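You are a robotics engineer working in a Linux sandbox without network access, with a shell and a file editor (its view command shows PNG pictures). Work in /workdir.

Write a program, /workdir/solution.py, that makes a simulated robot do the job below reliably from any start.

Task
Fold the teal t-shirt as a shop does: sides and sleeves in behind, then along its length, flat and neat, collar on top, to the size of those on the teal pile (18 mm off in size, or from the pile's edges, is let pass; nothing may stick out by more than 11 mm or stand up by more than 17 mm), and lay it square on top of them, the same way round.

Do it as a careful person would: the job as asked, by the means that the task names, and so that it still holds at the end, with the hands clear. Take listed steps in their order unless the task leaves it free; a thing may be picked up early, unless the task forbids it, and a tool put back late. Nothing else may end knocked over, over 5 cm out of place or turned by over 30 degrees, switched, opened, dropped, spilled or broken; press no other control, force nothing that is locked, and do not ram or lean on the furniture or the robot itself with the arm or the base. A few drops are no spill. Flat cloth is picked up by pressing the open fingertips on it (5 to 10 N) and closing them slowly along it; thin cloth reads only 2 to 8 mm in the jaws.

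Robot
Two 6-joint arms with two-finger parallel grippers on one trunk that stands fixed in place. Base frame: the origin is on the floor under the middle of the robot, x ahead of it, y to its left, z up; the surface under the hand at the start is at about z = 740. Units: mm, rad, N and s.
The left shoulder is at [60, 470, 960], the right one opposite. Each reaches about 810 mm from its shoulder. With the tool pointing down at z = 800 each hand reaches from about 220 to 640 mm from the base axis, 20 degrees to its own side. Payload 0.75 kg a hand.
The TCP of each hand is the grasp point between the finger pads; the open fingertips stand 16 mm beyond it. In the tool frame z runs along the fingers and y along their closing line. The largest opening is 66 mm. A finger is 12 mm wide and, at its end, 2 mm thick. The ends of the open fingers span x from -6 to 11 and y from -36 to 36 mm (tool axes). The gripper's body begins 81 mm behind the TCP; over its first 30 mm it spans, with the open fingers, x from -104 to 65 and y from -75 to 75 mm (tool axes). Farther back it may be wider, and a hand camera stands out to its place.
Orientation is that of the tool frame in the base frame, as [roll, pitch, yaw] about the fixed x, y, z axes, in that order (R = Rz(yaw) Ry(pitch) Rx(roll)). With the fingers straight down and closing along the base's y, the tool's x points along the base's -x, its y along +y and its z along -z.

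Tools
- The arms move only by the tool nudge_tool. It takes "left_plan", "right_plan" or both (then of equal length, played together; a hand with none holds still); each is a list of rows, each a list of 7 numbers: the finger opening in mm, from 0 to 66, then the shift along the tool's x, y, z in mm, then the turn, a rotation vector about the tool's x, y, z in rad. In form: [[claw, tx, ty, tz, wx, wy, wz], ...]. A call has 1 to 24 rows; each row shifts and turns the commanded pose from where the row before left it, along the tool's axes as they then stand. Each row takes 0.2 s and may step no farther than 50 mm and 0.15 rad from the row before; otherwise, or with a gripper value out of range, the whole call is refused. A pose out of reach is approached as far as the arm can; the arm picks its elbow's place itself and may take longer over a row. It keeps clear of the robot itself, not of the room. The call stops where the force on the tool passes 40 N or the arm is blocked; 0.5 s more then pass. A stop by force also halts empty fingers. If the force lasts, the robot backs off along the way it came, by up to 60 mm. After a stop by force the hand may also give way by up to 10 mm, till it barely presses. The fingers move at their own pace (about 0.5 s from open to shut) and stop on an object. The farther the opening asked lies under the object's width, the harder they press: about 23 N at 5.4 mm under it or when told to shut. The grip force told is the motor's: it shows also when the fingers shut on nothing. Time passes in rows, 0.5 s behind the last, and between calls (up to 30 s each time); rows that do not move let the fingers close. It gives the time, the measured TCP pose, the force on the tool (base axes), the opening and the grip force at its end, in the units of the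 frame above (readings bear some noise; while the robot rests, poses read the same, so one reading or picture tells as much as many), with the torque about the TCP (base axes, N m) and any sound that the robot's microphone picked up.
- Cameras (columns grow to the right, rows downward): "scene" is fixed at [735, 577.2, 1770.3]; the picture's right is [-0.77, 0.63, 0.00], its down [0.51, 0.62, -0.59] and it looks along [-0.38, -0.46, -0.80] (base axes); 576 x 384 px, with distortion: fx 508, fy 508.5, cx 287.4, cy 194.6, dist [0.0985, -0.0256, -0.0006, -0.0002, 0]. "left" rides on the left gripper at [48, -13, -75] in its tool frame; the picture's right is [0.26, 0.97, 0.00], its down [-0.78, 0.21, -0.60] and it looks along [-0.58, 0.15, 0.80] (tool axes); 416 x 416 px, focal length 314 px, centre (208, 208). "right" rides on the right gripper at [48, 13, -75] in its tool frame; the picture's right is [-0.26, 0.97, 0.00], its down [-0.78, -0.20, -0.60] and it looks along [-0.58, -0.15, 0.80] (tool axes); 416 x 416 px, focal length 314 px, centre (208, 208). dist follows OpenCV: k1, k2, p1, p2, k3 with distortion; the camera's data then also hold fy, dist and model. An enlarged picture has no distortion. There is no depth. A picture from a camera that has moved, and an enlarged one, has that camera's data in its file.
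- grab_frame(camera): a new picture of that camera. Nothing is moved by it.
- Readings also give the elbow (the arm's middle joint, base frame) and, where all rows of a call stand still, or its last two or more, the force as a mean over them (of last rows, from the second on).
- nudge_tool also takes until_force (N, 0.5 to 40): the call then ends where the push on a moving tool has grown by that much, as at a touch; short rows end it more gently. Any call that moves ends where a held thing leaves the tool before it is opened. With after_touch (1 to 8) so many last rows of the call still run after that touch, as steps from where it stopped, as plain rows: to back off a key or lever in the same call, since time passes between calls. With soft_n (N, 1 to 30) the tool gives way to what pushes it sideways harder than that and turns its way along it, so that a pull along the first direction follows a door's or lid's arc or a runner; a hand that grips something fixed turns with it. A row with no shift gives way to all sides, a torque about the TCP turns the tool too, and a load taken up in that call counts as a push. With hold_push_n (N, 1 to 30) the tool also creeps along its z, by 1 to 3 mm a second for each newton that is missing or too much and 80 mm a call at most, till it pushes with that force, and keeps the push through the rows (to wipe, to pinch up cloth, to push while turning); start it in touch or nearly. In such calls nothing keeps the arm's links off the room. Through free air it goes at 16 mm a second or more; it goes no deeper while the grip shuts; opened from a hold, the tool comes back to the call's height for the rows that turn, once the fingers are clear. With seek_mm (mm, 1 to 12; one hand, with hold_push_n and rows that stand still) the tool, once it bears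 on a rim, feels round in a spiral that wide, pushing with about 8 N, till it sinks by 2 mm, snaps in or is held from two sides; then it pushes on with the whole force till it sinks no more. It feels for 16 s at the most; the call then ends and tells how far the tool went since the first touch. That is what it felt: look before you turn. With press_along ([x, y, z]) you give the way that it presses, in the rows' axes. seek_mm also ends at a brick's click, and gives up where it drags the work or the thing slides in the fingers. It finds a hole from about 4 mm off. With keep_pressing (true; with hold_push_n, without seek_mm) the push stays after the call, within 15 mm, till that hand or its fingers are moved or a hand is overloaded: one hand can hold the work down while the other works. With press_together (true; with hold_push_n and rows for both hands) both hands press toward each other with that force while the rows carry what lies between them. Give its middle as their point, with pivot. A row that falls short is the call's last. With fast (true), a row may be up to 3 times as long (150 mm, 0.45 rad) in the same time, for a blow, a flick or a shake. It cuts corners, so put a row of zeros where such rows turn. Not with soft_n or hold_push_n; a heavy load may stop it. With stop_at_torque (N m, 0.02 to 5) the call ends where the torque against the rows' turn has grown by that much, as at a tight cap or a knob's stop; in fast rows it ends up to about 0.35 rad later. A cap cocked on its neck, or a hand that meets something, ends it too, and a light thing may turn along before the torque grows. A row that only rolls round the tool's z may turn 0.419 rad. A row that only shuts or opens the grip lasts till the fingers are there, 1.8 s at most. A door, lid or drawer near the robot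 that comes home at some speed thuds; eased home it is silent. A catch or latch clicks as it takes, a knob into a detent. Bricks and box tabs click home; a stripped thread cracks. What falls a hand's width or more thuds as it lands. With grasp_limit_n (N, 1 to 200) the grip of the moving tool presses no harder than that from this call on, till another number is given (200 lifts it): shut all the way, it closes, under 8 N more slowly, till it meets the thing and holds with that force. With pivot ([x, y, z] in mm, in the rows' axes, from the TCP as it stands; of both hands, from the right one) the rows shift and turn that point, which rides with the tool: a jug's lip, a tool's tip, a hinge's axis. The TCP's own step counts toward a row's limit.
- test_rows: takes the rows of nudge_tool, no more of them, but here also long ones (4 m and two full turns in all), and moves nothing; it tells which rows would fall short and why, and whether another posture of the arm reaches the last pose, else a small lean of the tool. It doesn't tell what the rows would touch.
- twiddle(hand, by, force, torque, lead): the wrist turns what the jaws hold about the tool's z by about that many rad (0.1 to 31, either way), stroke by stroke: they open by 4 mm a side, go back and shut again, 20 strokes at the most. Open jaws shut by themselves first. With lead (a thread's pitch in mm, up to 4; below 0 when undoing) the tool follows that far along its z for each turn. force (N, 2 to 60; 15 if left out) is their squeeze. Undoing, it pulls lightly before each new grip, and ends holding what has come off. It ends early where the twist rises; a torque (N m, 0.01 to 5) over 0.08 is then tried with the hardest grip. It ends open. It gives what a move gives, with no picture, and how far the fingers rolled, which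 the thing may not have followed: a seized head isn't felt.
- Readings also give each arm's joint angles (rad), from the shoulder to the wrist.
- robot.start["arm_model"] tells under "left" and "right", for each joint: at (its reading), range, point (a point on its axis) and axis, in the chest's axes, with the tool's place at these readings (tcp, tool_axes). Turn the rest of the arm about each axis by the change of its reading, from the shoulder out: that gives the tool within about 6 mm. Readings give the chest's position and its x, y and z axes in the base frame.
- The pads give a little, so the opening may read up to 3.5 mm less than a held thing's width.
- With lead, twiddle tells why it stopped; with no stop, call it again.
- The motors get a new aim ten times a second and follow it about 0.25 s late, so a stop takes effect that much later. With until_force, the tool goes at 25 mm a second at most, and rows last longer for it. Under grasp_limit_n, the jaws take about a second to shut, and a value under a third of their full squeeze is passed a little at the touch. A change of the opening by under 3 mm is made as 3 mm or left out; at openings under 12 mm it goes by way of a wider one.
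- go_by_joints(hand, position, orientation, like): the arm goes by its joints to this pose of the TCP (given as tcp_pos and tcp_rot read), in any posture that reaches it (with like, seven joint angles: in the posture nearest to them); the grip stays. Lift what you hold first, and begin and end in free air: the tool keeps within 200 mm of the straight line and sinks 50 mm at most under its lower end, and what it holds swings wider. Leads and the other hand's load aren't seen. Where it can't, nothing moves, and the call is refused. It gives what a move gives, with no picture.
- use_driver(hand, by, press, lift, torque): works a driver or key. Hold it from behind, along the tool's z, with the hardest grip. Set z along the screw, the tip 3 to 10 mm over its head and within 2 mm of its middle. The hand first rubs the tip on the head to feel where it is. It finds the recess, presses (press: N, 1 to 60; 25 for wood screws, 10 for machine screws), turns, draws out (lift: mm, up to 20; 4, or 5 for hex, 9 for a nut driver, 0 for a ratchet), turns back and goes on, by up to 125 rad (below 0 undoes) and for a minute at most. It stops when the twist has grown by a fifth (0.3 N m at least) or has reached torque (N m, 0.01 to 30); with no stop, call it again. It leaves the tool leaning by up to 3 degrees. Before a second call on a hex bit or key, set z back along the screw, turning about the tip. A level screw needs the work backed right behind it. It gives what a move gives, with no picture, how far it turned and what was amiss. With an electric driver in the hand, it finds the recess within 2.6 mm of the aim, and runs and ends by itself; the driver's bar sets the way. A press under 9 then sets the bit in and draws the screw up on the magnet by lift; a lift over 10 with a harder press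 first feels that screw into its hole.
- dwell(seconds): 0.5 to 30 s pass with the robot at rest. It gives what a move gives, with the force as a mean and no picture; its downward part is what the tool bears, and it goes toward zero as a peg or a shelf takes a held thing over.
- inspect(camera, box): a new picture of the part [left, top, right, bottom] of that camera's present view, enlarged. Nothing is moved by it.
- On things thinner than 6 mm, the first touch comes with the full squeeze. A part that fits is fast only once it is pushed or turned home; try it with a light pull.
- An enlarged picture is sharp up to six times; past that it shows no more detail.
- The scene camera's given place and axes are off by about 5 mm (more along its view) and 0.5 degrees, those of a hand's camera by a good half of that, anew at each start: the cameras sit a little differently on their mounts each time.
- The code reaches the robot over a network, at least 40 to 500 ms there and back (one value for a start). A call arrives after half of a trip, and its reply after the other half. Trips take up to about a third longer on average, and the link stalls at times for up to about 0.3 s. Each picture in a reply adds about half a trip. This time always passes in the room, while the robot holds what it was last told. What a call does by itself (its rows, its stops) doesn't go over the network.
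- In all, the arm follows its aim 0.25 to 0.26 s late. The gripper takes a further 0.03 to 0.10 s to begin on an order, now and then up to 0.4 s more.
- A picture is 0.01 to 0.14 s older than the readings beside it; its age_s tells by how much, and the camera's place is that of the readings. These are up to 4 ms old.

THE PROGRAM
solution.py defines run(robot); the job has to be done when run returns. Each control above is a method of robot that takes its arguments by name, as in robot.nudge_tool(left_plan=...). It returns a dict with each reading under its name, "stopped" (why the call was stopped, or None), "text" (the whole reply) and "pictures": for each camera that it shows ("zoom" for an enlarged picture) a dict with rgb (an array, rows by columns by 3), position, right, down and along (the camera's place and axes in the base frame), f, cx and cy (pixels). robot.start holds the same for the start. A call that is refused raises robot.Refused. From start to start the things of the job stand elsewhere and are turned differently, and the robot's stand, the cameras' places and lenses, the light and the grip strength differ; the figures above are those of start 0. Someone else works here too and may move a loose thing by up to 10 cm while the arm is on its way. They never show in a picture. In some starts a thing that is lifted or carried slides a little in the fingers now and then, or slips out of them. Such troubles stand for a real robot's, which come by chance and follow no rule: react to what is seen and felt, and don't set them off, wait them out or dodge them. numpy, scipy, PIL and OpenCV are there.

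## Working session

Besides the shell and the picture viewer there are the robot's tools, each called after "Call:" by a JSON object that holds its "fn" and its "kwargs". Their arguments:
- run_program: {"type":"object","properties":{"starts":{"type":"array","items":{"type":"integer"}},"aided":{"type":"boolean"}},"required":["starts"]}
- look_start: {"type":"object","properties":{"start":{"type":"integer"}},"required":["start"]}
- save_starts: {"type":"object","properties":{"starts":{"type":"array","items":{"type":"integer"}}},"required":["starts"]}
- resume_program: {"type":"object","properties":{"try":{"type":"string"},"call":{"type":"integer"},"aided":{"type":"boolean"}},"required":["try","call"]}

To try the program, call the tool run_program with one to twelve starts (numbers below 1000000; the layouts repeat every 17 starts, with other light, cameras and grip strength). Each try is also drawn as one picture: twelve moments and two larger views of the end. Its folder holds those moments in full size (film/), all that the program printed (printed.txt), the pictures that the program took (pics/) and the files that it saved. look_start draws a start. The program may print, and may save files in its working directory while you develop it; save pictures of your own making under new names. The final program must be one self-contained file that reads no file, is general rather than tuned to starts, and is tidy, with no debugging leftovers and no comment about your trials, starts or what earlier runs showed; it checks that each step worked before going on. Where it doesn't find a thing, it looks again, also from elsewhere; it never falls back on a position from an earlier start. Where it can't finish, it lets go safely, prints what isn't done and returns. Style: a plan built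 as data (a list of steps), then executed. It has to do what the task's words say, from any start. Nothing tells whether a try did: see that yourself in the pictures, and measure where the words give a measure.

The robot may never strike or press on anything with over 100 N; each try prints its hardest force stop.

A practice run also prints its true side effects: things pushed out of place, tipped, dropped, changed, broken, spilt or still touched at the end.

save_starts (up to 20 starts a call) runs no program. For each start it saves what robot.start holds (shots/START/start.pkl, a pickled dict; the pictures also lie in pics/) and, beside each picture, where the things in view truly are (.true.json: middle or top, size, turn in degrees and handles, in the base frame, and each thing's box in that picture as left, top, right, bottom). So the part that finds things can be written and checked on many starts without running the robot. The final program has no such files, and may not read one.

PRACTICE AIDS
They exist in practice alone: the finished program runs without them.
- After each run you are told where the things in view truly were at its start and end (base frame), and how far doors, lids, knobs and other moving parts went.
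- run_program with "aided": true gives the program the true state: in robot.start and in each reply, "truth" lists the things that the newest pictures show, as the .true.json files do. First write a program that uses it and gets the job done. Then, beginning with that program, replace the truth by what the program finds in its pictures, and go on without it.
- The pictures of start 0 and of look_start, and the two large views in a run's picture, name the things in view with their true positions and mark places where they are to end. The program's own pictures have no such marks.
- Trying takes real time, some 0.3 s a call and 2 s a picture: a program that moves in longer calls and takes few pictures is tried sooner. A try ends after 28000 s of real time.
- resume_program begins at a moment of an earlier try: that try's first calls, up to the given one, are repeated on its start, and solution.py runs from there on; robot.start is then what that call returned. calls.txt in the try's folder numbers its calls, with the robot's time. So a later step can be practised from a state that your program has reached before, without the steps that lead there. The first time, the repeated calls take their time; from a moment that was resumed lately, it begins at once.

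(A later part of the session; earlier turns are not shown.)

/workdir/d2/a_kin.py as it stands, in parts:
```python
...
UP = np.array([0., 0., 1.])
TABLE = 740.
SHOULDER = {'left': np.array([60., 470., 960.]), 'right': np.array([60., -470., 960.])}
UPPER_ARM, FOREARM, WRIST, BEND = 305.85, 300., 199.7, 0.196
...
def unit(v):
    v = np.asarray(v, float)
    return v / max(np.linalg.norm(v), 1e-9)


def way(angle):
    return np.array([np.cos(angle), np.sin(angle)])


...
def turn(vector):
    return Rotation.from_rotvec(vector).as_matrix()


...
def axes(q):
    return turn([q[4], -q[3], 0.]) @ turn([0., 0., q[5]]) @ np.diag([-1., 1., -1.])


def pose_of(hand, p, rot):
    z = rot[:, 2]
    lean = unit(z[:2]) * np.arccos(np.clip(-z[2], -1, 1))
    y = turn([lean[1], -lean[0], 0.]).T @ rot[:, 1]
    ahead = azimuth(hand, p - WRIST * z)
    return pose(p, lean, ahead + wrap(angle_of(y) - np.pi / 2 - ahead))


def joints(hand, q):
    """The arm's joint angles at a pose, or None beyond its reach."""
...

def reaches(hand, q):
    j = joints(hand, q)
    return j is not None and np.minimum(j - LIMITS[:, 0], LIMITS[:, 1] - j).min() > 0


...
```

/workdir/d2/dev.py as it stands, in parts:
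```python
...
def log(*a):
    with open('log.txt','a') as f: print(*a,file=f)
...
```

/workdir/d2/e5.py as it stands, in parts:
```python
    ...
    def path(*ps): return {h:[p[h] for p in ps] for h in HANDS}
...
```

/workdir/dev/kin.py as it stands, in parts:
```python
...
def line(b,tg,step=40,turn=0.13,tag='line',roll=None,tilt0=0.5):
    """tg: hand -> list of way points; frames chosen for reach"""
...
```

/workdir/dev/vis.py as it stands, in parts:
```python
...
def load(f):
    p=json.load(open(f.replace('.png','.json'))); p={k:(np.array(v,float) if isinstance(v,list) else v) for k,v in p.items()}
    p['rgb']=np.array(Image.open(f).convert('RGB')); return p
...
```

View /tmp/a.png

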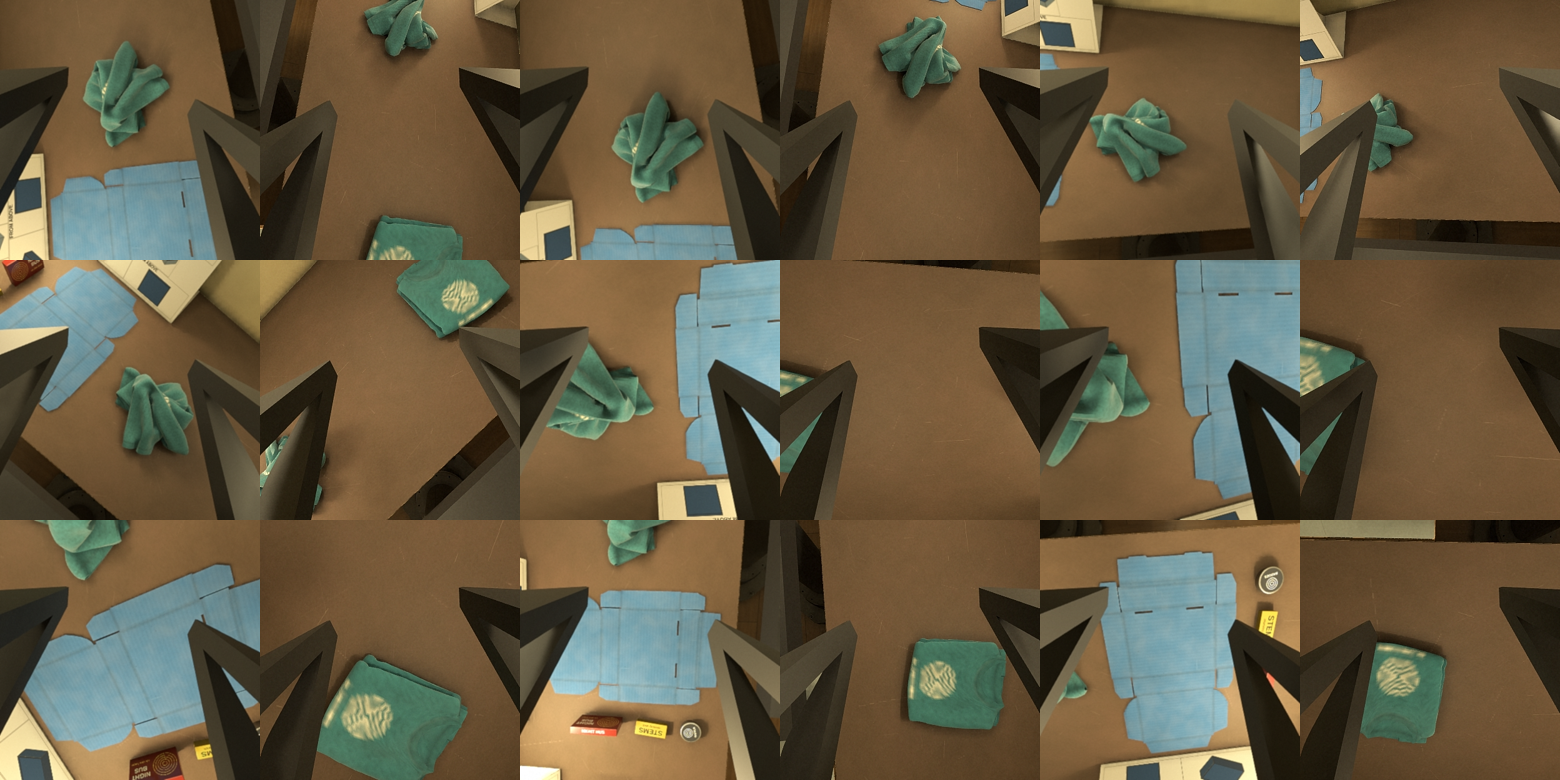

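```bash
cd /workdir && cat > /tmp/v.py <<'EOF'
import pickle, numpy as np, cv2, sys
sys.path.insert(0,'dev'); from vis import *
from scipy import ndimage
ims=[]
for st,ks in ((0,(1,3,9)),(7,(1,3,9))):
    rec=pickle.load(open(f'runs/005_start{st}/rec.pkl','rb')); row=[]
    for k in ks:
        p={a:(np.array(v) if isinstance(v,list) else v) for a,v in rec[k][5].items()}
        im=top(p,200,750,-450,100,s=1.1,grid=False)
        g=np.log(im.astype('f4').sum(2)+10); d=cv2.GaussianBlur(g,(0,0),1.5)-cv2.GaussianBlur(g,(0,0),10)
        row.append(np.clip(128+d*2500,0,255).astype('u1'))
    ims.append(np.hstack(row))
cv2.imwrite('/tmp/a.png',np.vstack(ims))
EOF
python3 /tmp/v.py
```

```text
(no output)
```

View /tmp/a.png

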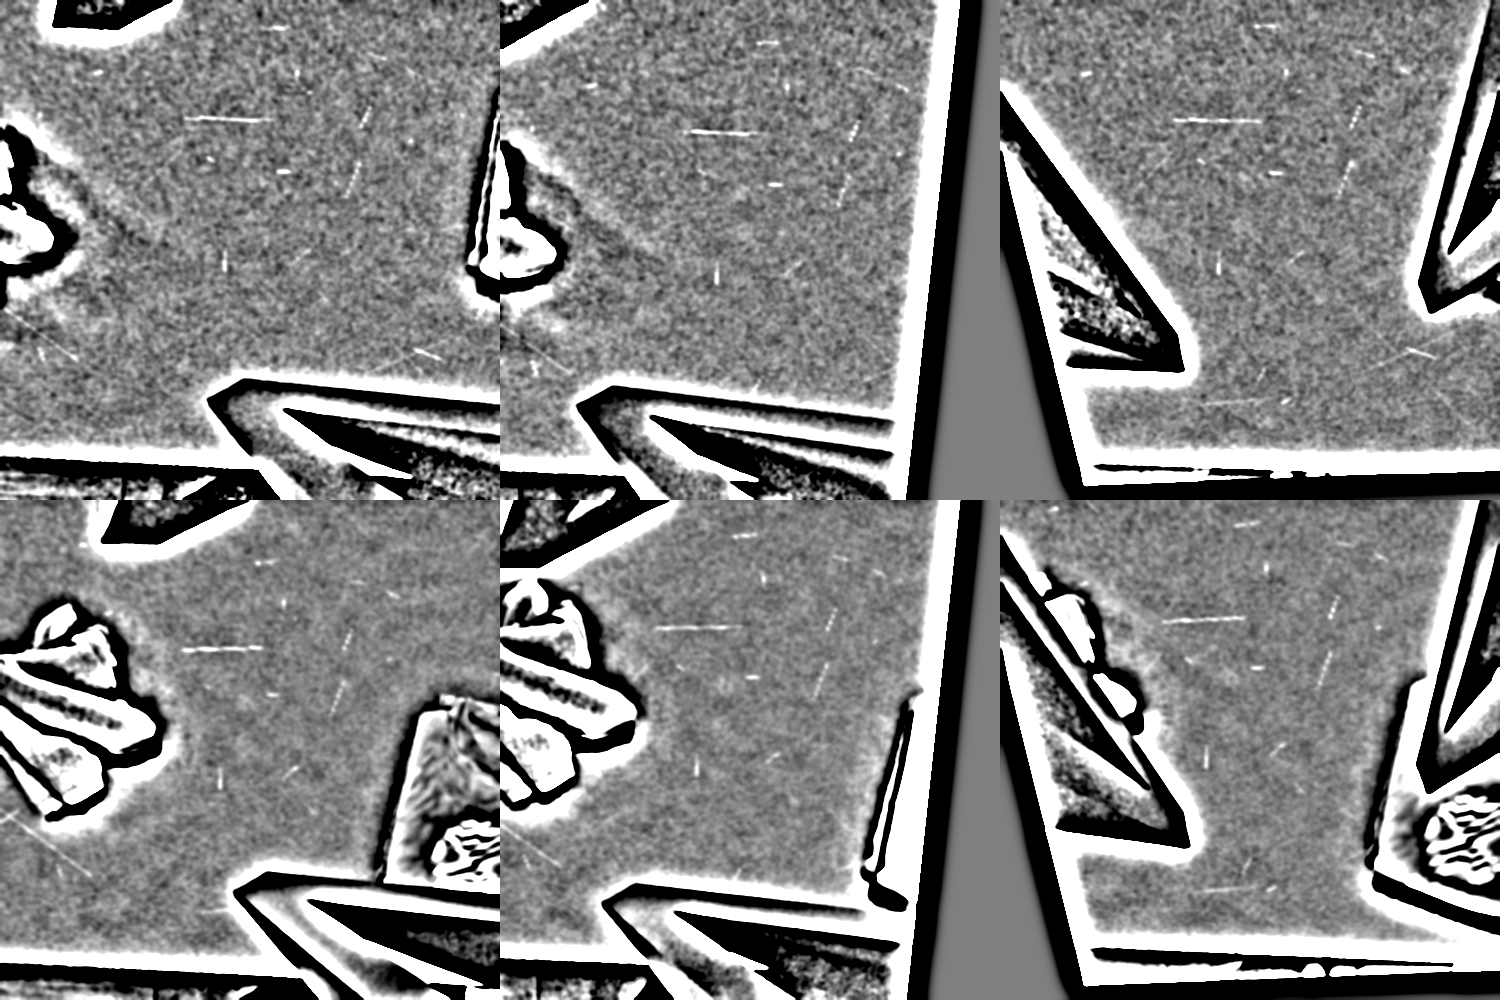

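```bash
cd /workdir && python3 - <<'EOF'
import pickle, numpy as np
from PIL import Image
out=[]
for h in (0,1):
    ims=[]
    for st in (0,1,4,6,7,15):
        rec=pickle.load(open(f'runs/005_start{st}/rec.pkl','rb'))
        ims+=[r[5]['rgb'].astype(float).sum(2)<130 for r in rec[h::2]]
    out.append((np.mean(ims,0)*255).astype('u1'))
a=np.hstack(out); import cv2
a=cv2.cvtColor(cv2.resize(a,None,fx=1.5,fy=1.5),cv2.COLOR_GRAY2RGB)
for o in (0,624):
  for v in range(0,416,50):
    cv2.line(a,(o+int(v*1.5),0),(o+int(v*1.5),624),(0,90,0),1); cv2.line(a,(o,int(v*1.5)),(o+624,int(v*1.5)),(0,90,0),1)
Image.fromarray(a).save('/tmp/a.png')
for st in (0,1,4,6,7,15):
    rec=pickle.load(open(f'runs/005_start{st}/rec.pkl','rb')); p=rec[0][5]; print({k:v for k,v in p.items() if k in('f','cx','cy','fy','dist','age_s')}, (rec[0][3].T@(np.array(p['position'])-rec[0][2])).round(1), (rec[0][3].T@np.array(p['along'])).round(3))
EOF
```

```text
{'f': 314.5, 'cx': 208.0, 'cy': 208.0, 'age_s': 0.025} [ 47.4 -12.  -74. ] [-0.575  0.154  0.804]
{'f': 314.5, 'cx': 208.0, 'cy': 208.0, 'age_s': 0.021} [ 47.5 -11.8 -73.7] [-0.577  0.152  0.803]
{'f': 314.5, 'cx': 208.0, 'cy': 208.0, 'age_s': 0.023} [ 47.1 -12.  -73.9] [-0.577  0.154  0.802]
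{'f': 314.5, 'cx': 208.0, 'cy': 208.0, 'age_s': 0.045} [ 47.5 -11.8 -73.9] [-0.579  0.153  0.801]
{'f': 314.5, 'cx': 208.0, 'cy': 208.0, 'age_s': 0.044} [ 46.6 -11.8 -74. ] [-0.576  0.152  0.803]
{'f': 314.5, 'cx': 208.0, 'cy': 208.0, 'age_s': 0.087} [ 46.9 -12.3 -73.5] [-0.576  0.154  0.803]
```

View /tmp/a.png

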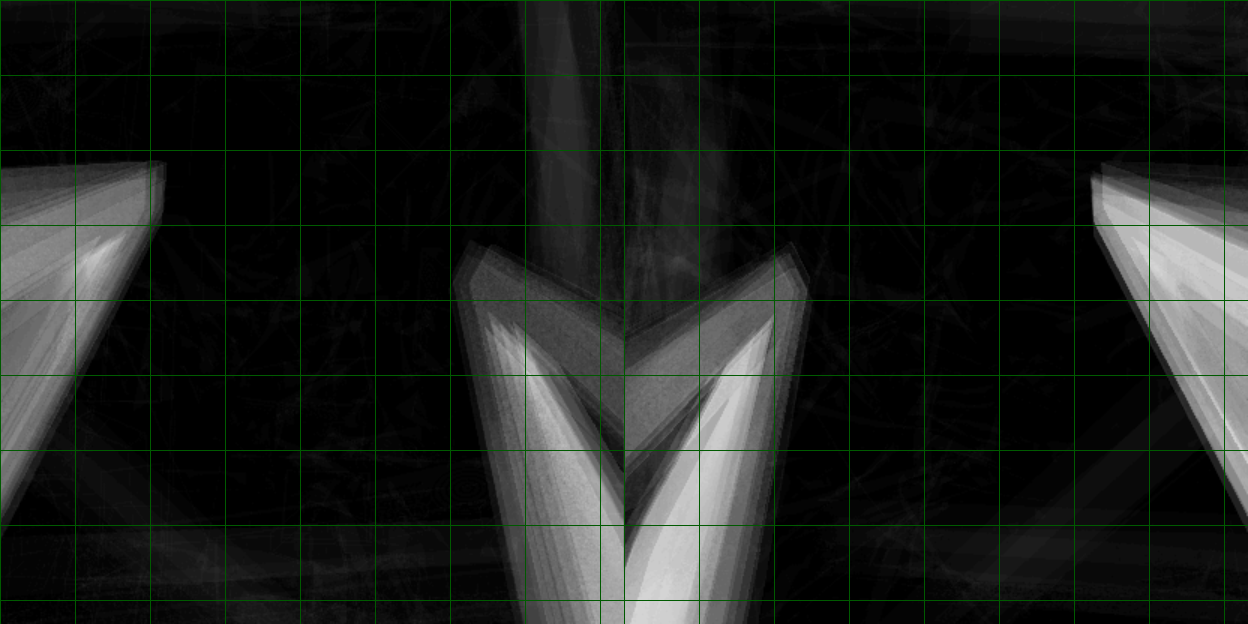

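```bash
cd /workdir && cat > d2/c_view.py <<'EOF'
CELL = 2.
CORNER = np.array([120., -900.])
MAP_SHAPE = (400, 810)
FINGER_OUTLINES = ([(0, 102), (118, 99), (118, 152), (0, 366)], [(312, 151), (416, 212), (416, 416), (338, 416), (294, 190)])


def place_of(cells):
    return CORNER + CELL * np.asarray(cells, float)


def cell_of(xy):
    return (np.asarray(xy, float) - CORNER) / CELL


def disc(radius):
    size = 2 * int(round(radius / CELL)) + 1
    return cv2.getStructuringElement(cv2.MORPH_ELLIPSE, (size, size))


def grown(mask, radius):
    return cv2.dilate(mask.astype(np.uint8), disc(radius)) > 0


def shrunk(mask, radius):
    return cv2.erode(mask.astype(np.uint8), disc(radius), borderValue=0) > 0


def blurred(image, sigma, mask=None):
    if mask is None:
        return cv2.GaussianBlur(image.astype(np.float32), (0, 0), sigma)
    return blurred(image * mask, sigma) / (blurred(mask, sigma) + 1e-4)


MAP_PLACES = place_of(np.moveaxis(np.indices(MAP_SHAPE), 0, -1)).astype(np.float32)


class View:
    """A picture of a hand's camera; fix is the turn about the TCP and the shift that put the camera where it truly was."""

    def __init__(self, hand, picture, q):
        self.hand, self.q, self.rgb, self.fix = hand, q, np.ascontiguousarray(picture['rgb'], np.uint8), np.zeros(6)
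        self.eye = np.array(picture['position'], float)
        self.rot = np.column_stack([picture[k] for k in ('right', 'down', 'along')]).astype(float)
        self.focal, self.centre = float(picture['f']), np.array([picture['cx'], picture['cy']], float) - 0.5
        self.clear = np.ones(self.rgb.shape[:2], np.uint8)
        for outline in FINGER_OUTLINES:
            cv2.fillPoly(self.clear, [np.array(outline, np.int32)], 0)
        if hand == 'right':
            self.clear = self.clear[:, ::-1].copy()

    def camera(self, fix=None):
        fix = self.fix if fix is None else fix
        rot = turn(fix[:3])
        return self.q[:3] + fix[3:] + rot @ (self.eye - self.q[:3]), rot @ self.rot

    def pixels(self, xy, height=0.):
        eye, rot = self.camera()
        d = (xy - eye[:2].astype(np.float32)) @ rot[:2].astype(np.float32) + ((TABLE + height - eye[2]) * rot[2]).astype(np.float32)
        return np.where(d[..., 2:] > 1, d[..., :2] / np.maximum(d[..., 2:], 1) * self.focal + self.centre, -9).astype(np.float32)

    def places(self, pixels, height=0., fix=None):
        eye, rot = self.camera(fix)
        rays = (pixels - self.centre) / self.focal @ rot[:, :2].T + rot[:, 2]
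        return eye[:2] + rays[..., :2] * ((TABLE + height - eye[2]) / rays[..., 2:])

    def from_above(self, height=0., places=MAP_PLACES):
        """The picture as a map of the plane at that height, and where the map is filled."""
        pixels = self.pixels(places, height)
        return (cv2.remap(self.rgb, pixels, None, cv2.INTER_LINEAR, borderMode=cv2.BORDER_REPLICATE),
                cv2.remap(self.clear, pixels, None, cv2.INTER_NEAREST) > 0)


def tints(rgb):
    """Red and blue against green, as logarithms: they hardly change with the shade."""
    logs = np.log(blurred(rgb, 0.7) + 4)
    return logs[..., 0] - logs[..., 1], logs[..., 2] - logs[..., 1], logs[..., 1]


def marks_of(view):
    """The fine marks on the bare table in a view, as a map, and the cells where they stand out."""
    rgb, seen = view.from_above()
    red, blue, light = tints(rgb)
    brown = seen & (red > 0.12) & (blue < 0) & (np.linalg.norm(MAP_PLACES - view.eye[:2], axis=2) < 1.3 * (view.eye[2] - TABLE) + 100)
    if brown.sum() < 500:
        return np.zeros(MAP_SHAPE, np.float32), np.zeros((0, 2), int)
    bare = brown & (np.abs(red - np.median(red[brown])) < 0.13) & (np.abs(light - np.median(light[brown])) < 0.55)
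    bare = shrunk(cv2.morphologyEx(bare.astype(np.uint8), cv2.MORPH_CLOSE, disc(4)) > 0, 8)
    fine = blurred(light, 0.7) - cv2.medianBlur(np.clip(light * 100 - 320, 0, 255).astype(np.uint8), 11).astype(np.float32) / 100 - 3.2
    fine = (fine - blurred(fine, 5, bare)) * bare
    grain = 1.48 * np.median(np.abs(fine[bare])) if bare.any() else 1.
    marks = np.clip(fine / grain - 1., 0, 7).astype(np.float32)
    strength = cv2.cornerMinEigenVal(marks, 5)
    cells = np.argwhere((strength == cv2.dilate(strength, disc(14))) & (strength > 0.15))
    return marks, cells[np.argsort(-strength[tuple(cells.T)])[:60]]


def matches(a, b, reach, half=12):
    """Pairs of places on the maps of two views that show the same marks."""
    span, found = half + int(reach / CELL), []
    wide_a, wide_b = np.pad(a[0], span), np.pad(b[0], span)
    for i, j in a[1]:
        patch = wide_a[i + span - half:i + span + half + 1, j + span - half:j + span + half + 1]
        window = wide_b[i:i + 2 * span + 1, j:j + 2 * span + 1]
        if window.max() < 1.5:
            continue
        energy = cv2.boxFilter(window ** 2, -1, patch.shape, normalize=False)[half:-half, half:-half]
        score = cv2.matchTemplate(window, patch, cv2.TM_CCORR) / np.sqrt((energy + 20) * ((patch ** 2).sum() + 20))
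        u, v = np.unravel_index(score.argmax(), score.shape)
        if score[u, v] > 0.5 and 0 < min(u, v) and max(u, v) < len(score) - 1:
            peak = [(s[0] - s[2]) / (2 * (s[0] - 2 * s[1] + s[2]) - 1e-9) for s in (score[u - 1:u + 2, v], score[u, v - 1:v + 2])]
            found.append([i, j, i + u + peak[0] + half - span, j + v + peak[1] + half - span])
    if len(found) < 5:
        return np.zeros((0, 2, 2))
    found = np.array(found, np.float32).reshape(-1, 2, 2)
    fit, good = cv2.estimateAffine2D(found[:, 0].copy(), found[:, 1].copy(), ransacReprojThreshold=2.2)
    if fit is None or good.sum() < 5 or np.abs(fit[:, :2] - np.eye(2)).max() > 0.25:
        return np.zeros((0, 2, 2))
    return place_of(found[good[:, 0] > 0])


EOF
cat > /tmp/cal.py <<'EOF'
import sys,pickle,time
exec(open('/workdir/d2/a_kin.py').read()); exec(open('/workdir/d2/c_view.py').read())
np.set_printoptions(suppress=True,precision=1,linewidth=200)
def load(st):
    rec=pickle.load(open(f'/workdir/runs/005_start{st}/rec.pkl','rb'))
    return [View(r[0],r[5],pose_of(r[0],r[2],r[3])) for r in rec],rec
def pairs_of(V,reach):
    M=[marks_of(v) for v in V]; P=[]
    for i in range(len(V)):
        for j in range(i):
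            m=matches(M[i],M[j],reach)
            if len(m): P.append((i,j,V[i].pixels(m[:,0].astype('f4')),V[j].pixels(m[:,1].astype('f4'))))
    return P,M
def solve(V,P):
    n=len(V); w=np.tile([1/0.07]*3+[1/4.]*3,n)
    def res(x):
        f=x.reshape(n,6)
        return np.concatenate([(V[i].places(a,0,f[i])-V[j].places(b,0,f[j])).ravel() for i,j,a,b in P]+[x*w])
    r=optimize.least_squares(res,np.concatenate([v.fix for v in V]),loss='soft_l1',x_scale=1/w,max_nfev=25)
    for v,f in zip(V,r.x.reshape(n,6)): v.fix=f
    return r.fun[:-6*n]
if __name__=='__main__':
  for st in map(int,sys.argv[1:]):
    V,rec=load(st); t=time.time()
    for reach in (70,20):
        P,M=pairs_of(V,reach); e=solve(V,P); print(st,len(P),sum(len(p[2]) for p in P),'rms',np.sqrt(np.mean(e**2)),np.median(np.abs(e)),round(time.time()-t))
    for k in list(range(0,18,2))+list(range(1,18,2)):
        v=V[k]; print(v.hand[0],len(M[k][1]),sum(len(p[2]) for p in P if k in p[:2]),np.round(rec[k][1],2),'base',np.degrees(v.fix[:3]),'tool',np.degrees(axes(v.q).T@v.fix[:3]),v.fix[3:])
    pickle.dump((P,[v.fix for v in V]),open(f'/tmp/P{st}.pkl','wb'))
EOF
python3 /tmp/cal.py 0 7
```

```text
0 55 403 rms 6.713857279649596 0.7123182206934473 6
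0 71 594 rms 1.582673018329349 0.4635874014566639 12
l 60 64 [ 0.  -0.3  0.   1.8  0.9  1.4  1.2] base [ 6.7 -0.4 -4.3] tool [-5.6 -3.9  4.1] [ -2.1  -2.8 -15.2]
l 60 130 [ 0.6 -0.1  0.   1.6  0.6  1.   1.7] base [ 6.7 -3.5 -3.8] tool [-3.  -4.9  6.2] [ -1.1  -2.  -12.8]
l 60 79 [ 1.1 -0.   0.   1.3 -0.7  1.3 -2.2] base [ 5.7 -3.5 -0.6] tool [3.4 2.5 5.3] [1.7 0.9 5.8]
l 60 38 [ 1.1 -0.1  0.   1.6 -0.8  1.7 -1.5] base [ 4.6 -3.4 -1.3] tool [0.2 5.2 2.7] [-0.5  0.5 11.2]
l 60 44 [0.4 0.1 0.  1.5 0.2 1.8 0.2] base [ 5.3 -0.7 -4.4] tool [-6.1  1.5  2.8] [ 2.5  5.5 -0.7]
l 42 21 [0.4 0.7 0.  0.9 0.1 2.  0.2] base [ 5.2 -0.6 -4. ] tool [-6.5  0.5  1. ] [-1.2 -1.4  1.8]
l 32 5 [0.1 0.2 0.  1.5 0.4 1.4 1.1] base [ 5.4  1.4 -6.5] tool [-6.3 -2.8  5.1] [-0.4  4.  -2.6]
l 60 24 [-0.3 -0.1  0.   1.5  0.7  1.7  1.2] base [ 5.8  2.5 -4.4] tool [-5.7 -4.3  2.7] [  0.8   1.1 -10.2]
l 54 17 [ 0.1 -0.1  0.   1.7  0.   1.8 -0.2] base [ 5.7  1.5 -4.5] tool [-6.1  3.1  2.7] [-0.1  1.   3.9]
r 60 112 [ 0.  -0.3  0.   1.8  0.9  1.4  1.2] base [-0.8  0.7  3.5] tool [ 3.   1.  -1.7] [ -4.5   1.5 -12.6]
r 60 116 [ 0.6 -0.1  0.   1.6  0.6  1.   1.7] base [-2.   0.5  2.9] tool [ 3.  -0.4 -1.9] [ -2.6  -2.6 -12.9]
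r 60 59 [ 1.1 -0.   0.   1.3 -0.7  1.3 -2.2] base [-3.1  0.8 -0.6] tool [-2.4 -1.2 -1.8] [ 4.8 -1.5 -9.1]
r 60 107 [ 1.1 -0.1  0.   1.6 -0.8  1.7 -1.5] base [-2.6  1.  -0.6] tool [-2.3  0.6 -1.6] [ 6.8 -3.1 -3.4]
r 60 108 [0.4 0.1 0.  1.5 0.2 1.8 0.2] base [-1.4  2.   2.4] tool [ 1.3  2.7 -1.6] [ 1.5 -2.7 -4.3]
r 60 90 [0.4 0.7 0.  0.9 0.1 2.  0.2] base [-1.8  2.1  1.7] tool [ 1.9  2.4 -0.9] [ 0.7  0.2 -0.3]
r 60 48 [0.1 0.2 0.  1.6 0.5 1.4 1. ] base [0.3 1.8 3.5] tool [ 2.6  1.8 -2.4] [-5.3 -4.3 -4.5]
r 60 66 [-0.3 -0.1  0.   1.5  0.7  1.7  1.2] base [-0.5  1.8  3. ] tool [ 3.3  0.3 -1.3] [-2.8  8.  -8.8]
r 60 60 [ 0.  -0.1  0.   1.7  0.   1.8 -0.2] base [-0.4  3.1  1.8] tool [ 0.1  3.2 -1.6] [ 3.3  2.3 -1.7]
7 48 438 rms 2.0492362962998425 0.5360814757384134 6
7 54 583 rms 1.1179014264659146 0.3729779696038804 11
l 60 45 [ 0.  -0.3  0.   1.8  0.9  1.4  1.2] base [-0.3  1.6  2.1] tool [ 0.5 -0.4 -2.6] [-0.1 -7.1 -3.3]
l 60 62 [ 0.7 -0.1  0.   1.6  0.6  1.   1.7] base [-0.9  2.3  2. ] tool [ 0.2  0.3 -3.2] [ 3.5 -0.1 -3.2]
l 60 26 [ 1.1  0.   0.   1.3 -0.7  1.3 -2.2] base [-2.3  0.1  1. ] tool [-0.7  0.4 -2.4] [-3.  -5.3 -3.2]
l 60 0 [ 1.1 -0.1  0.   1.6 -0.8  1.7 -1.5] base [ 0.  0. -0.] tool [-0. -0.  0.] [-0. -0. -0.]
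l 60 0 [0.4 0.1 0.  1.5 0.2 1.8 0.2] base [-0. -0.  0.] tool [ 0. -0.  0.] [-0.  0. -0.]
l 60 0 [0.4 0.7 0.  0.9 0.1 2.  0.2] base [ 0. -0. -0.] tool [-0. -0.  0.] [-0. -0.  0.]
l 56 0 [0.1 0.2 0.  1.5 0.4 1.4 1.1] base [-0. -0. -0.] tool [0. 0. 0.] [ 0.  0. -0.]
l 60 0 [-0.3 -0.1  0.   1.5  0.7  1.7  1.2] base [ 0.  0. -0.] tool [-0. -0. -0.] [ 0. -0. -0.]
l 60 0 [ 0.1 -0.1  0.   1.7  0.   1.8 -0.2] base [-0.  0.  0.] tool [ 0.  0. -0.] [ 0. -0. -0.]
r 60 139 [ 0.  -0.3  0.   1.8  0.9  1.4  1.2] base [ 3.7 -0.2  1.8] tool [-0.6  4.  -0.6] [0.7 2.9 5.5]
r 60 122 [ 0.6 -0.1  0.   1.6  0.6  1.   1.7] base [1.7 1.9 1.6] tool [1.5 2.5 0.6] [ 0.3 -0.3  1.4]
r 60 126 [ 1.1 -0.   0.   1.3 -0.7  1.3 -2.2] base [-1.5  3.8 -0. ] tool [-0.8 -3.9 -0.5] [  7.4  -4.8 -12.1]
r 60 135 [ 1.1 -0.1  0.   1.6 -0.8  1.7 -1.5] base [-1.   4.9 -0.7] tool [-3.  -3.6 -1.8] [  5.6  -8.9 -10.2]
r 60 136 [0.4 0.1 0.  1.5 0.2 1.8 0.2] base [3.6 3.  1.4] tool [-3.8  2.2 -2. ] [-4.6 -0.5  0.8]
r 52 95 [0.4 0.7 0.  0.9 0.1 2.  0.2] base [3.1 4.6 0.4] tool [-3.3  3.7 -2.4] [-1.   1.3  7.7]
r 60 82 [0.1 0.2 0.  1.6 0.5 1.4 1.1] base [3.9 1.2 1. ] tool [-0.6  4.1 -0.6] [-2.4  8.3  3.5]
r 60 127 [-0.3 -0.1  0.   1.5  0.7  1.7  1.2] base [ 4.2 -0.8  2.3] tool [-0.1  4.5 -1.7] [0.2 7.2 2.6]
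r 60 71 [ 0.  -0.1  0.   1.7  0.   1.8 -0.2] base [4.4 2.2 0.9] tool [-4.4  1.2 -2.1] [-2.4  8.7 -2.2]
```

```bash
cd /workdir && python3 /tmp/cal.py 1 4 6 15 | grep rms; cat > /tmp/cal2.py <<'EOF'
import sys; sys.path.insert(0,'/tmp')
from cal import *
def screws(hand,q):
    j=joints(hand,q); e=np.append(way(j[0]),0); n=np.cross(UP,e); S=SHOULDER[hand]
    E=S+UPPER_ARM*(np.sin(j[1]+BEND)*e+np.cos(j[1]+BEND)*UP); R=axes(q); W=q[:3]-WRIST*R[:,2]; f=unit(W-E)
    n5=turn(f*j[3])@n
    return np.array([UP,n,n,f,n5,R[:,2]]),np.array([S,S,E,W,W,W]),E,W,R
def design(v,mode):
    A,Pt,E,W,R=screws(v.hand,v.q); p=v.q[:3]
    J=np.vstack([A.T,np.cross(A,p-Pt).T])
    cols=[J*( [[1]]*3+[[mode['pos']]]*3)]; sig=[np.radians([1.5,1.5,2,4,4,4])]
    g=-UP; hc=W+R[:,2]*90
    tq=np.array([0,np.cross((E-Pt[1])*0.5*0.9+((E+W)/2-Pt[1])*0.8+(hc-Pt[1])*1.0,g)@A[1],np.cross(((E+W)/2-E)*0.8+(hc-E),g)@A[2],np.cross(hc-W,g)@A[3],np.cross(hc-W,g)@A[4],0])/np.array([1,800,500,90,90,1])
    if mode['sag']: cols.append((J*tq)[:,1:5]); sig.append(np.radians([1,1,1,1]))
    cam=v.eye-p
    cols.append(np.vstack([R,np.cross(R.T,-cam).T])); sig.append(np.radians([.3]*3))
    cols.append(np.vstack([0*R,R])); sig.append([2.]*3)
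    if mode['base']: cols.append(np.eye(6)[:,3:]); sig.append([mode['base']]*3)
    if mode.get('tool'): cols.append(np.vstack([0*R,R])); sig.append([mode['tool']]*3)
    return np.hstack(cols),np.concatenate(sig)
def fit(V,P,mode,eps=None):
    D=[design(v,mode) for v in V]; m=len(D[0][1]); sig=np.tile(D[0][1],2); n=len(V)
    if eps: sig=np.concatenate([sig,np.tile([np.radians(eps[0])]*3+[eps[1]]*3,n)])
    def fixes(x):
        x=x*sig
        return [d[0]@x[(v.hand=='right')*m:][:m]+(x[2*m+6*k:][:6] if eps else 0) for k,(v,d) in enumerate(zip(V,D))]
    def res(x):
        f=fixes(x)
        return np.concatenate([(V[i].places(a,0,f[i])-V[j].places(b,0,f[j])).ravel() for i,j,a,b in P]+[x])
    r=optimize.least_squares(res,np.zeros(len(sig)),loss='soft_l1',max_nfev=20)
    e=r.fun[:-len(sig)]
    return r.x*sig,fixes(r.x),e,m
if __name__=='__main__':
  for st in (0,1,4,6,7,15):
    V,rec=load(st); P,F=pickle.load(open(f'/tmp/P{st}.pkl','rb'))
    for mode in (dict(pos=1,sag=0,base=0),dict(pos=1,sag=1,base=0),dict(pos=0,sag=0,base=0),dict(pos=1,sag=1,base=15,tool=15),dict(pos=0,sag=1,base=5)):
        x,f,e,m=fit(V,P,mode); f=np.array(f)
        print(st,list(mode.values()),'med %.2f p90 %.2f'%(np.median(abs(e)),np.percentile(abs(e),90)),np.degrees(x[:6]),np.degrees(x[m:m+6]),'shift',np.abs(f[:,3:]).mean(0))
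EOF
python3 /tmp/cal2.py
```

```text
1 43 366 rms 5.8980002233817554 0.4927656621805454 5
1 51 479 rms 2.1392589734317635 0.47368113179382476 10
4 44 470 rms 5.867837716381187 0.48790513032976435 6
4 42 508 rms 1.4929984291550882 0.3301585590070033 10
6 36 371 rms 5.102596438526106 0.5085627270179884 5
6 34 381 rms 1.8440473764851975 0.39492349594118537 11
15 49 465 rms 1.964454187467678 0.4406833793809142 6
15 49 518 rms 1.9045777715245018 0.3134131848725161 10
0 [1, 0, 0] med 0.58 p90 2.20 [-2.1  0.6 -0.6  5.5  2.2  2.2] [ 0.3 -0.2  0.2 -0.8  2.7 -1.1] shift [6.8 3.7 5.6]
0 [1, 1, 0] med 0.58 p90 2.17 [-2.1  1.  -0.8  5.4  2.2  2.3] [ 0.3 -0.3  0.8 -0.8  2.7 -1.1] shift [6.6 3.8 5.5]
0 [0, 0, 0] med 1.94 p90 5.29 [-1.9  0.1  0.3  5.9  2.1  1.8] [ 0.6  0.2  0.3 -1.   3.1 -1. ] shift [4.1 4.5 1.4]
0 [1, 1, 15, 15] med 0.57 p90 2.10 [-2.2  0.3 -1.   5.5  2.   2.3] [ 0.  -0.4  0.4 -0.8  2.7 -1.1] shift [6.6 2.9 5.7]
0 [0, 1, 5] med 1.23 p90 3.75 [-2.4 -0.4 -0.8  6.4  1.5  1.3] [ 0.6 -0.2 -0.4 -0.9  2.4 -1. ] shift [3.1 2.9 2.8]
1 [1, 0, 0] med 0.53 p90 2.81 [ 0.9  0.   0.3 -2.2 -0.3  1.1] [-1.3 -0.3  0.7  2.4 -0.2 -2.3] shift [4.5 4.3 4.2]
1 [1, 1, 0] med 0.48 p90 2.52 [ 0.4  0.3 -1.1 -1.9 -0.2  1.2] [-1.5 -0.3  0.7  2.3 -0.2 -2.2] shift [4.5 4.3 4.1]
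1 [0, 0, 0] med 0.95 p90 3.76 [ 0.3  0.2  0.4 -2.   0.2  0.1] [-0.7  0.2  0.4  2.8 -0.3 -2.7] shift [2.8 2.9 5.1]
1 [1, 1, 15, 15] med 0.46 p90 2.50 [-0.8  0.  -0.9 -1.4  0.1 -0.3] [-0.8 -0.   0.5  2.3 -0.2 -2.2] shift [4.  5.4 5.3]
1 [0, 1, 5] med 0.88 p90 3.57 [-1.  -0.2 -0.3 -1.5 -0.2 -0.8] [-0.5  0.2  0.3  2.9 -0.1 -2.5] shift [5.3 4.1 4. ]
4 [1, 0, 0] med 0.38 p90 1.85 [-0.8  0.1  0.9  3.5 -1.  -0.6] [ 0.6 -0.   0.3 -0.5 -1.2  2.2] shift [1.8 3.7 5.1]
4 [1, 1, 0] med 0.38 p90 1.78 [-1.2  0.7 -0.6  3.8 -0.6 -0.5] [ 0.2 -0.1  0.3 -0.5 -1.2  2.2] shift [4.4 2.3 6. ]
4 [0, 0, 0] med 0.71 p90 2.36 [ 0.5  0.1  0.1  3.8 -0.9  0.4] [-0.   0.   0.  -0.7 -1.4  2.2] shift [2.3 2.4 6.1]
4 [1, 1, 15, 15] med 0.34 p90 1.78 [-1.3  0.4 -0.2  3.6 -0.8 -0.1] [-0.4  0.1 -0.1 -0.5 -1.2  2.2] shift [5.6 2.7 6.2]
4 [0, 1, 5] med 0.51 p90 2.07 [-1.9 -0.4 -0.7  4.4 -0.9 -1.4] [ 0.1 -0.  -0.1 -0.7 -1.1  2.4] shift [2.1 4.6 9.3]
6 [1, 0, 0] med 0.43 p90 1.80 [-0.7  0.4 -0.5  2.3 -2.   0.2] [-0.5  0.2 -0.3  0.5 -1.   0.6] shift [6.2 2.2 3.6]
6 [1, 1, 0] med 0.41 p90 1.89 [-0.6 -0.4 -0.6  2.5 -1.7 -0. ] [-0.3 -0.  -0.3  0.5 -1.1  0.6] shift [5.1 1.9 3.3]
6 [0, 0, 0] med 0.82 p90 2.50 [-0.1 -0.5 -0.8  2.6 -1.1 -0. ] [-0.2 -0.1 -0.3  0.6 -1.1  0.6] shift [1.  1.3 1.5]
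6 [1, 1, 15, 15] med 0.40 p90 1.78 [-1.4 -3.1  0.8  2.3 -1.9 -0.8] [ 0.1 -0.2 -0.   0.5 -1.1  0.6] shift [ 2.9  3.6 12.5]
6 [0, 1, 5] med 0.58 p90 1.97 [-1.8 -0.8 -1.5  2.8 -1.8 -1.3] [-0.1  0.   0.1  0.6 -1.   0.5] shift [1.6 1.6 6.2]
7 [1, 0, 0] med 0.61 p90 1.94 [ 0.  -0.8  0.8 -0.6 -0.8 -2.4] [-1.6 -0.   0.2  3.6  2.  -2.3] shift [5.2 3.  4.7]
7 [1, 1, 0] med 0.54 p90 1.81 [-1.  -1.3  0.   0.3 -0.8 -3. ] [-1.7  0.2  1.3  3.6  2.  -2.2] shift [4.8 4.6 4.9]
7 [0, 0, 0] med 1.29 p90 4.47 [-1.   0.1  0.2 -0.4 -0.  -4.1] [-0.9  0.3  0.5  4.5  2.3 -3. ] shift [7.5 4.7 9.5]
7 [1, 1, 15, 15] med 0.52 p90 1.88 [-0.4 -1.6  0.4  0.2 -1.  -2.7] [-1.5  0.4  0.8  3.6  2.  -2.2] shift [4.2 3.3 5.2]
7 [0, 1, 5] med 1.07 p90 3.71 [ 2.   0.3  0.5 -0.2 -0.7 -1.8] [-0.8  0.   0.   4.5  2.1 -2.8] shift [ 6.6  3.5 10.1]
15 [1, 0, 0] med 0.45 p90 1.89 [ 0.2  0.2 -0.3 -0.   1.  -0.7] [ 0.5  0.1 -0.4 -0.2 -0.6 -2. ] shift [1.5 2.3 3.2]
15 [1, 1, 0] med 0.37 p90 1.85 [ 0.2  1.7 -2.4  0.1  1.4 -0.2] [-0.1  0.5 -0.4 -0.2 -0.6 -2.1] shift [4.6 1.8 3.5]
15 [0, 0, 0] med 0.67 p90 2.17 [-0.2 -0.  -0.  -0.1  0.9 -0.7] [ 0.1 -0.2 -0.3 -0.3 -0.6 -2. ] shift [2.1 1.1 5.6]
15 [1, 1, 15, 15] med 0.37 p90 1.84 [-0.1  1.1 -2.1 -0.   1.3  0.1] [-0.8  0.4 -0.4 -0.2 -0.6 -2.1] shift [4.4 3.5 3.6]
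15 [0, 1, 5] med 0.46 p90 1.99 [-0.4 -0.7 -1.4  0.4  1.2 -0.7] [ 0.1  0.   0.  -0.3 -0.6 -2. ] shift [2.5 4.  2.9]
```

```bash
cd /workdir && python3 - <<'EOF'
s=open('d2/a_kin.py').read()
s=s.replace('''def reaches(hand, q):''','''def tool_at(hand, j):
    """The TCP's place and axes at these joint angles."""
    outward, upper, fore = np.append(way(j[0]), 0.), j[1] + BEND, j[1] + j[2] - np.pi / 2
    wrist = (SHOULDER[hand] + outward * (UPPER_ARM * np.sin(upper) + FOREARM * np.cos(fore))
             + UP * (UPPER_ARM * np.cos(upper) - FOREARM * np.sin(fore)))
    rot = (Rotation.from_euler('ZY', [j[0], fore]) * Rotation.from_euler('XYX', j[3:])).as_matrix()
    rot = rot @ np.array([[0, 0, 1.], [0, 1, 0], [-1, 0, 0]])
    return wrist + WRIST * rot[:, 2], rot


def reaches(hand, q):''')
open('d2/a_kin.py','w').write(s)
EOF
cat > /tmp/cal3.py <<'EOF'
import sys; sys.path.insert(0,'/tmp')
from cal import *
np.set_printoptions(suppress=True,precision=2,linewidth=200)
def loads(j):
    fore=j[1]+j[2]-np.pi/2; up=j[1]+BEND
    hand=np.sin(j[4]); zr=np.cos(j[4])*np.cos(fore)-np.sin(j[4])*np.cos(j[3])*np.sin(fore)
    t5=np.cos(j[4])*np.cos(j[3])*np.cos(fore)-np.sin(j[4])*np.sin(fore)
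    t4=-np.sin(j[4])*np.sin(j[3])*np.cos(fore)
    t3=np.cos(fore)*0.82+0.18*zr; t2=0.55*np.sin(up)+0.45*t3
    return np.array([0,t2,t3,t4,t5,0])
def fixof(v,x,sag):
    l=loads(v.j)
    p,R=tool_at(v.hand,v.j+x[:6]+l*sag[:6]+np.tanh(l*8)*sag[6:]); R0=v.R
    dR=R@turn(x[6:9])@R0.T; eye=p+R@(R0.T@(v.eye-v.q[:3])+x[9:12])
    return np.concatenate([Rotation.from_matrix(dR).as_rotvec(),eye-v.q[:3]-dR@(v.eye-v.q[:3])])
SIG=np.array([*np.radians([1,1,1,3,2,2,.3,.3,.3]),2,2,2])
def fit(V,P,sag,free=0):
    for v in V: v.j=joints(v.hand,v.q); v.R=axes(v.q)
    def res(x):
        s=sag+np.radians(2)*np.concatenate([[0],x[24:28],[0,0],x[28:32]*(free>1),[0]]) if free else sag
        f=[fixof(v,x[12*(v.hand=='right'):][:12]*SIG,s) for v in V]
        for v,ff in zip(V,f): v.fix=ff
        return np.concatenate([(V[i].places(a)-V[j].places(b)).ravel() for i,j,a,b in P]+[x])
    n=24+8*bool(free)
    r=optimize.least_squares(res,np.zeros(n),loss='cauchy',max_nfev=20); res(r.x)
    return r.x,r.fun[:-n],r.cost
if __name__=='__main__':
  for st in (0,1,4,6,7,15):
    V,rec=load(st); P,F=pickle.load(open(f'/tmp/P{st}.pkl','rb'))
    for free in (0,1,2):
        x,e,c=fit(V,P,np.zeros(12),free)
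        print(st,free,'cost %.0f med %.2f p90 %.2f'%(c,np.median(abs(e)),np.percentile(abs(e),90)),np.degrees(x[:6]*SIG[:6]).round(1),np.degrees(x[12:18]*SIG[:6]).round(1),(x[24:]*2).round(1),(x[21:24]*2).round(1))
EOF
python3 /tmp/cal3.py
```

```text
0 0 cost 390 med 0.58 p90 2.24 [-2.3  0.5 -0.5  5.5  2.1  2.2] [ 0.3 -0.2  0.2 -0.8  2.8 -1.1] [] [-2.3 -3.5  0.2]
0 1 cost 383 med 0.57 p90 2.21 [-2.1  0.7 -0.2  5.5  2.   2.3] [ 0.3 -0.   0.4 -0.8  2.7 -1.2] [-0.2 -0.3  0.   0.1  0.   0.   0.   0. ] [-1.5 -3.4  0. ]
0 2 cost 379 med 0.55 p90 2.21 [-2.2  0.4 -0.3  5.5  2.   2.2] [ 0.3 -0.2  0.3 -0.8  2.8 -1.1] [-0.2 -0.2 -0.   0.2  0.1  0.   0.  -0. ] [-1.6 -3.3  0.2]
1 0 cost 340 med 0.47 p90 2.83 [ 0.8  0.7 -0.7 -2.   0.5  1.2] [-1.3 -0.3  0.7  2.3 -0.2 -2.3] [] [ 2.9 -0.5 -2. ]
1 1 cost 323 med 0.46 p90 2.62 [ 0.6  1.  -0.7 -1.9  0.5  1.1] [-1.3 -0.3  1.   2.3 -0.1 -2.2] [ 0.1 -0.3 -0.2 -0.2  0.   0.   0.   0. ] [ 2.5 -0.5 -2. ]
1 2 cost 321 med 0.43 p90 2.60 [ 0.6  0.7 -0.9 -1.9  0.4  1.2] [-1.4 -0.6  0.8  2.3 -0.2 -2.3] [ 0.1 -0.1 -0.2 -0.2  0.4 -0.   0.   0. ] [ 2.7 -0.6 -2.2]
4 0 cost 249 med 0.37 p90 1.84 [-0.5  0.2  0.5  3.4 -0.6 -0.6] [ 0.7 -0.1  0.3 -0.5 -1.3  2.2] [] [0.3 0.3 1.7]
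4 1 cost 244 med 0.36 p90 1.82 [-0.5  0.6  0.1  3.3 -0.5 -0.5] [ 0.6 -0.1  0.2 -0.6 -1.2  2.2] [ 0.1  0.1 -0.1 -0.2  0.   0.   0.   0. ] [0.2 0.4 1.8]
4 2 cost 251 med 0.34 p90 1.96 [-0.4  0.3  0.1  3.1 -0.7 -0.2] [ 0.5 -0.2 -0.  -0.6 -1.2  2.1] [-0.   0.1 -0.1 -0.3  0.4  0.1  0.   0.1] [0.6 0.2 0.8]
6 0 cost 193 med 0.42 p90 1.87 [-0.2  0.5 -0.3  1.7 -1.8 -0.1] [ 0.   0.2 -0.3  0.5 -1.   0.6] [] [1.4 0.3 0.3]
6 1 cost 187 med 0.38 p90 1.90 [-0.   0.3 -0.4  1.7 -1.8 -0.1] [ 0.2 -0.  -0.5  0.5 -1.1  0.5] [0.1 0.3 0.2 0.2 0.  0.  0.  0. ] [1.3 0.3 0.5]
6 2 cost 186 med 0.38 p90 1.92 [-0.   0.3 -0.1  1.7 -1.7 -0.1] [ 0.2 -0.  -0.1  0.5 -1.1  0.5] [ 0.1  0.5  0.2  0.2  0.  -0.6  0.   0. ] [1.4 0.3 0.4]
7 0 cost 340 med 0.59 p90 2.04 [ 0.1 -0.5  0.5 -0.5 -0.7 -2.4] [-1.7 -0.1  0.3  3.6  2.1 -2.2] [] [ 7.  -0.7 -2.7]
7 1 cost 296 med 0.47 p90 1.86 [ 0.2  0.1  1.  -0.6 -0.7 -2. ] [-1.9  0.2  1.2  3.5  2.1 -2.2] [-0.1 -1.2 -0.4 -0.2  0.   0.   0.   0. ] [ 7.2 -0.9 -3.4]
7 2 cost 295 med 0.48 p90 1.85 [ 0.1 -0.1  0.  -0.6 -0.7 -2.1] [-1.9  0.1  0.2  3.5  2.1 -2.2] [-0.1 -1.3 -0.4 -0.2  0.1  1.1 -0.  -0. ] [ 7.2 -0.8 -3.4]
15 0 cost 284 med 0.45 p90 1.93 [ 0.1  0.3 -0.4 -0.   1.1 -0.6] [ 0.4  0.1 -0.4 -0.2 -0.6 -2. ] [] [-0.1 -1.1 -0.3]
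15 1 cost 266 med 0.38 p90 1.88 [ 0.5  0.9 -0.4 -0.1  1.  -0.2] [ 0.2  0.6 -0.3 -0.2 -0.6 -2.1] [-0.5 -0.4 -0.   0.1  0.   0.   0.   0. ] [ 0.8 -1.1 -1.4]
15 2 cost 262 med 0.37 p90 1.88 [ 0.5  0.2 -0.1 -0.2  1.  -0.2] [ 0.3 -0.1  0.  -0.2 -0.5 -2.1] [-0.6 -0.7 -0.   0.1  0.7 -0.1 -0.1 -0. ] [ 0.7 -1.1 -1.3]
```

```bash
cd /workdir && python3 - <<'EOF'
import pickle, numpy as np, cv2
exec(open('/workdir/d2/a_kin.py').read()); exec(open('/workdir/d2/c_view.py').read())
import matplotlib
EOF
cat > /tmp/col.py <<'EOF'
import pickle, numpy as np, cv2
exec(open('/workdir/d2/a_kin.py').read()); exec(open('/workdir/d2/c_view.py').read())
tiles=[]
for st in (0,1,4,6,7,15):
    rec=pickle.load(open(f'/workdir/runs/005_start{st}/rec.pkl','rb'))
    for h in (0,1):
        im=np.zeros((240,240,3),'u1')+255
        for r in rec[h::2]:
            v=View(r[0],r[5],pose_of(r[0],r[2],r[3])); a,b,l=tints(v.rgb); m=v.clear>0
            x=np.clip(120+a[m]*100,0,239).astype(int); y=np.clip(120-b[m]*100,0,239).astype(int)
            im[y[::7],x[::7]]=v.rgb[m][::7]
        for k in (-1,-.5,0,.5,1):
            im[int(120+k*100),::3]=0; im[::3,int(120+k*100)]=0
        tiles.append(im)
M=np.vstack([np.hstack(tiles[:6]),np.hstack(tiles[6:])]); cv2.imwrite('/tmp/a.png',M[...,::-1])
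EOF
python3 /tmp/col.py
```

```text
Traceback (most recent call last):
  File "<stdin>", line 3, in <module>
ModuleNotFoundError: No module named 'matplotlib'
```

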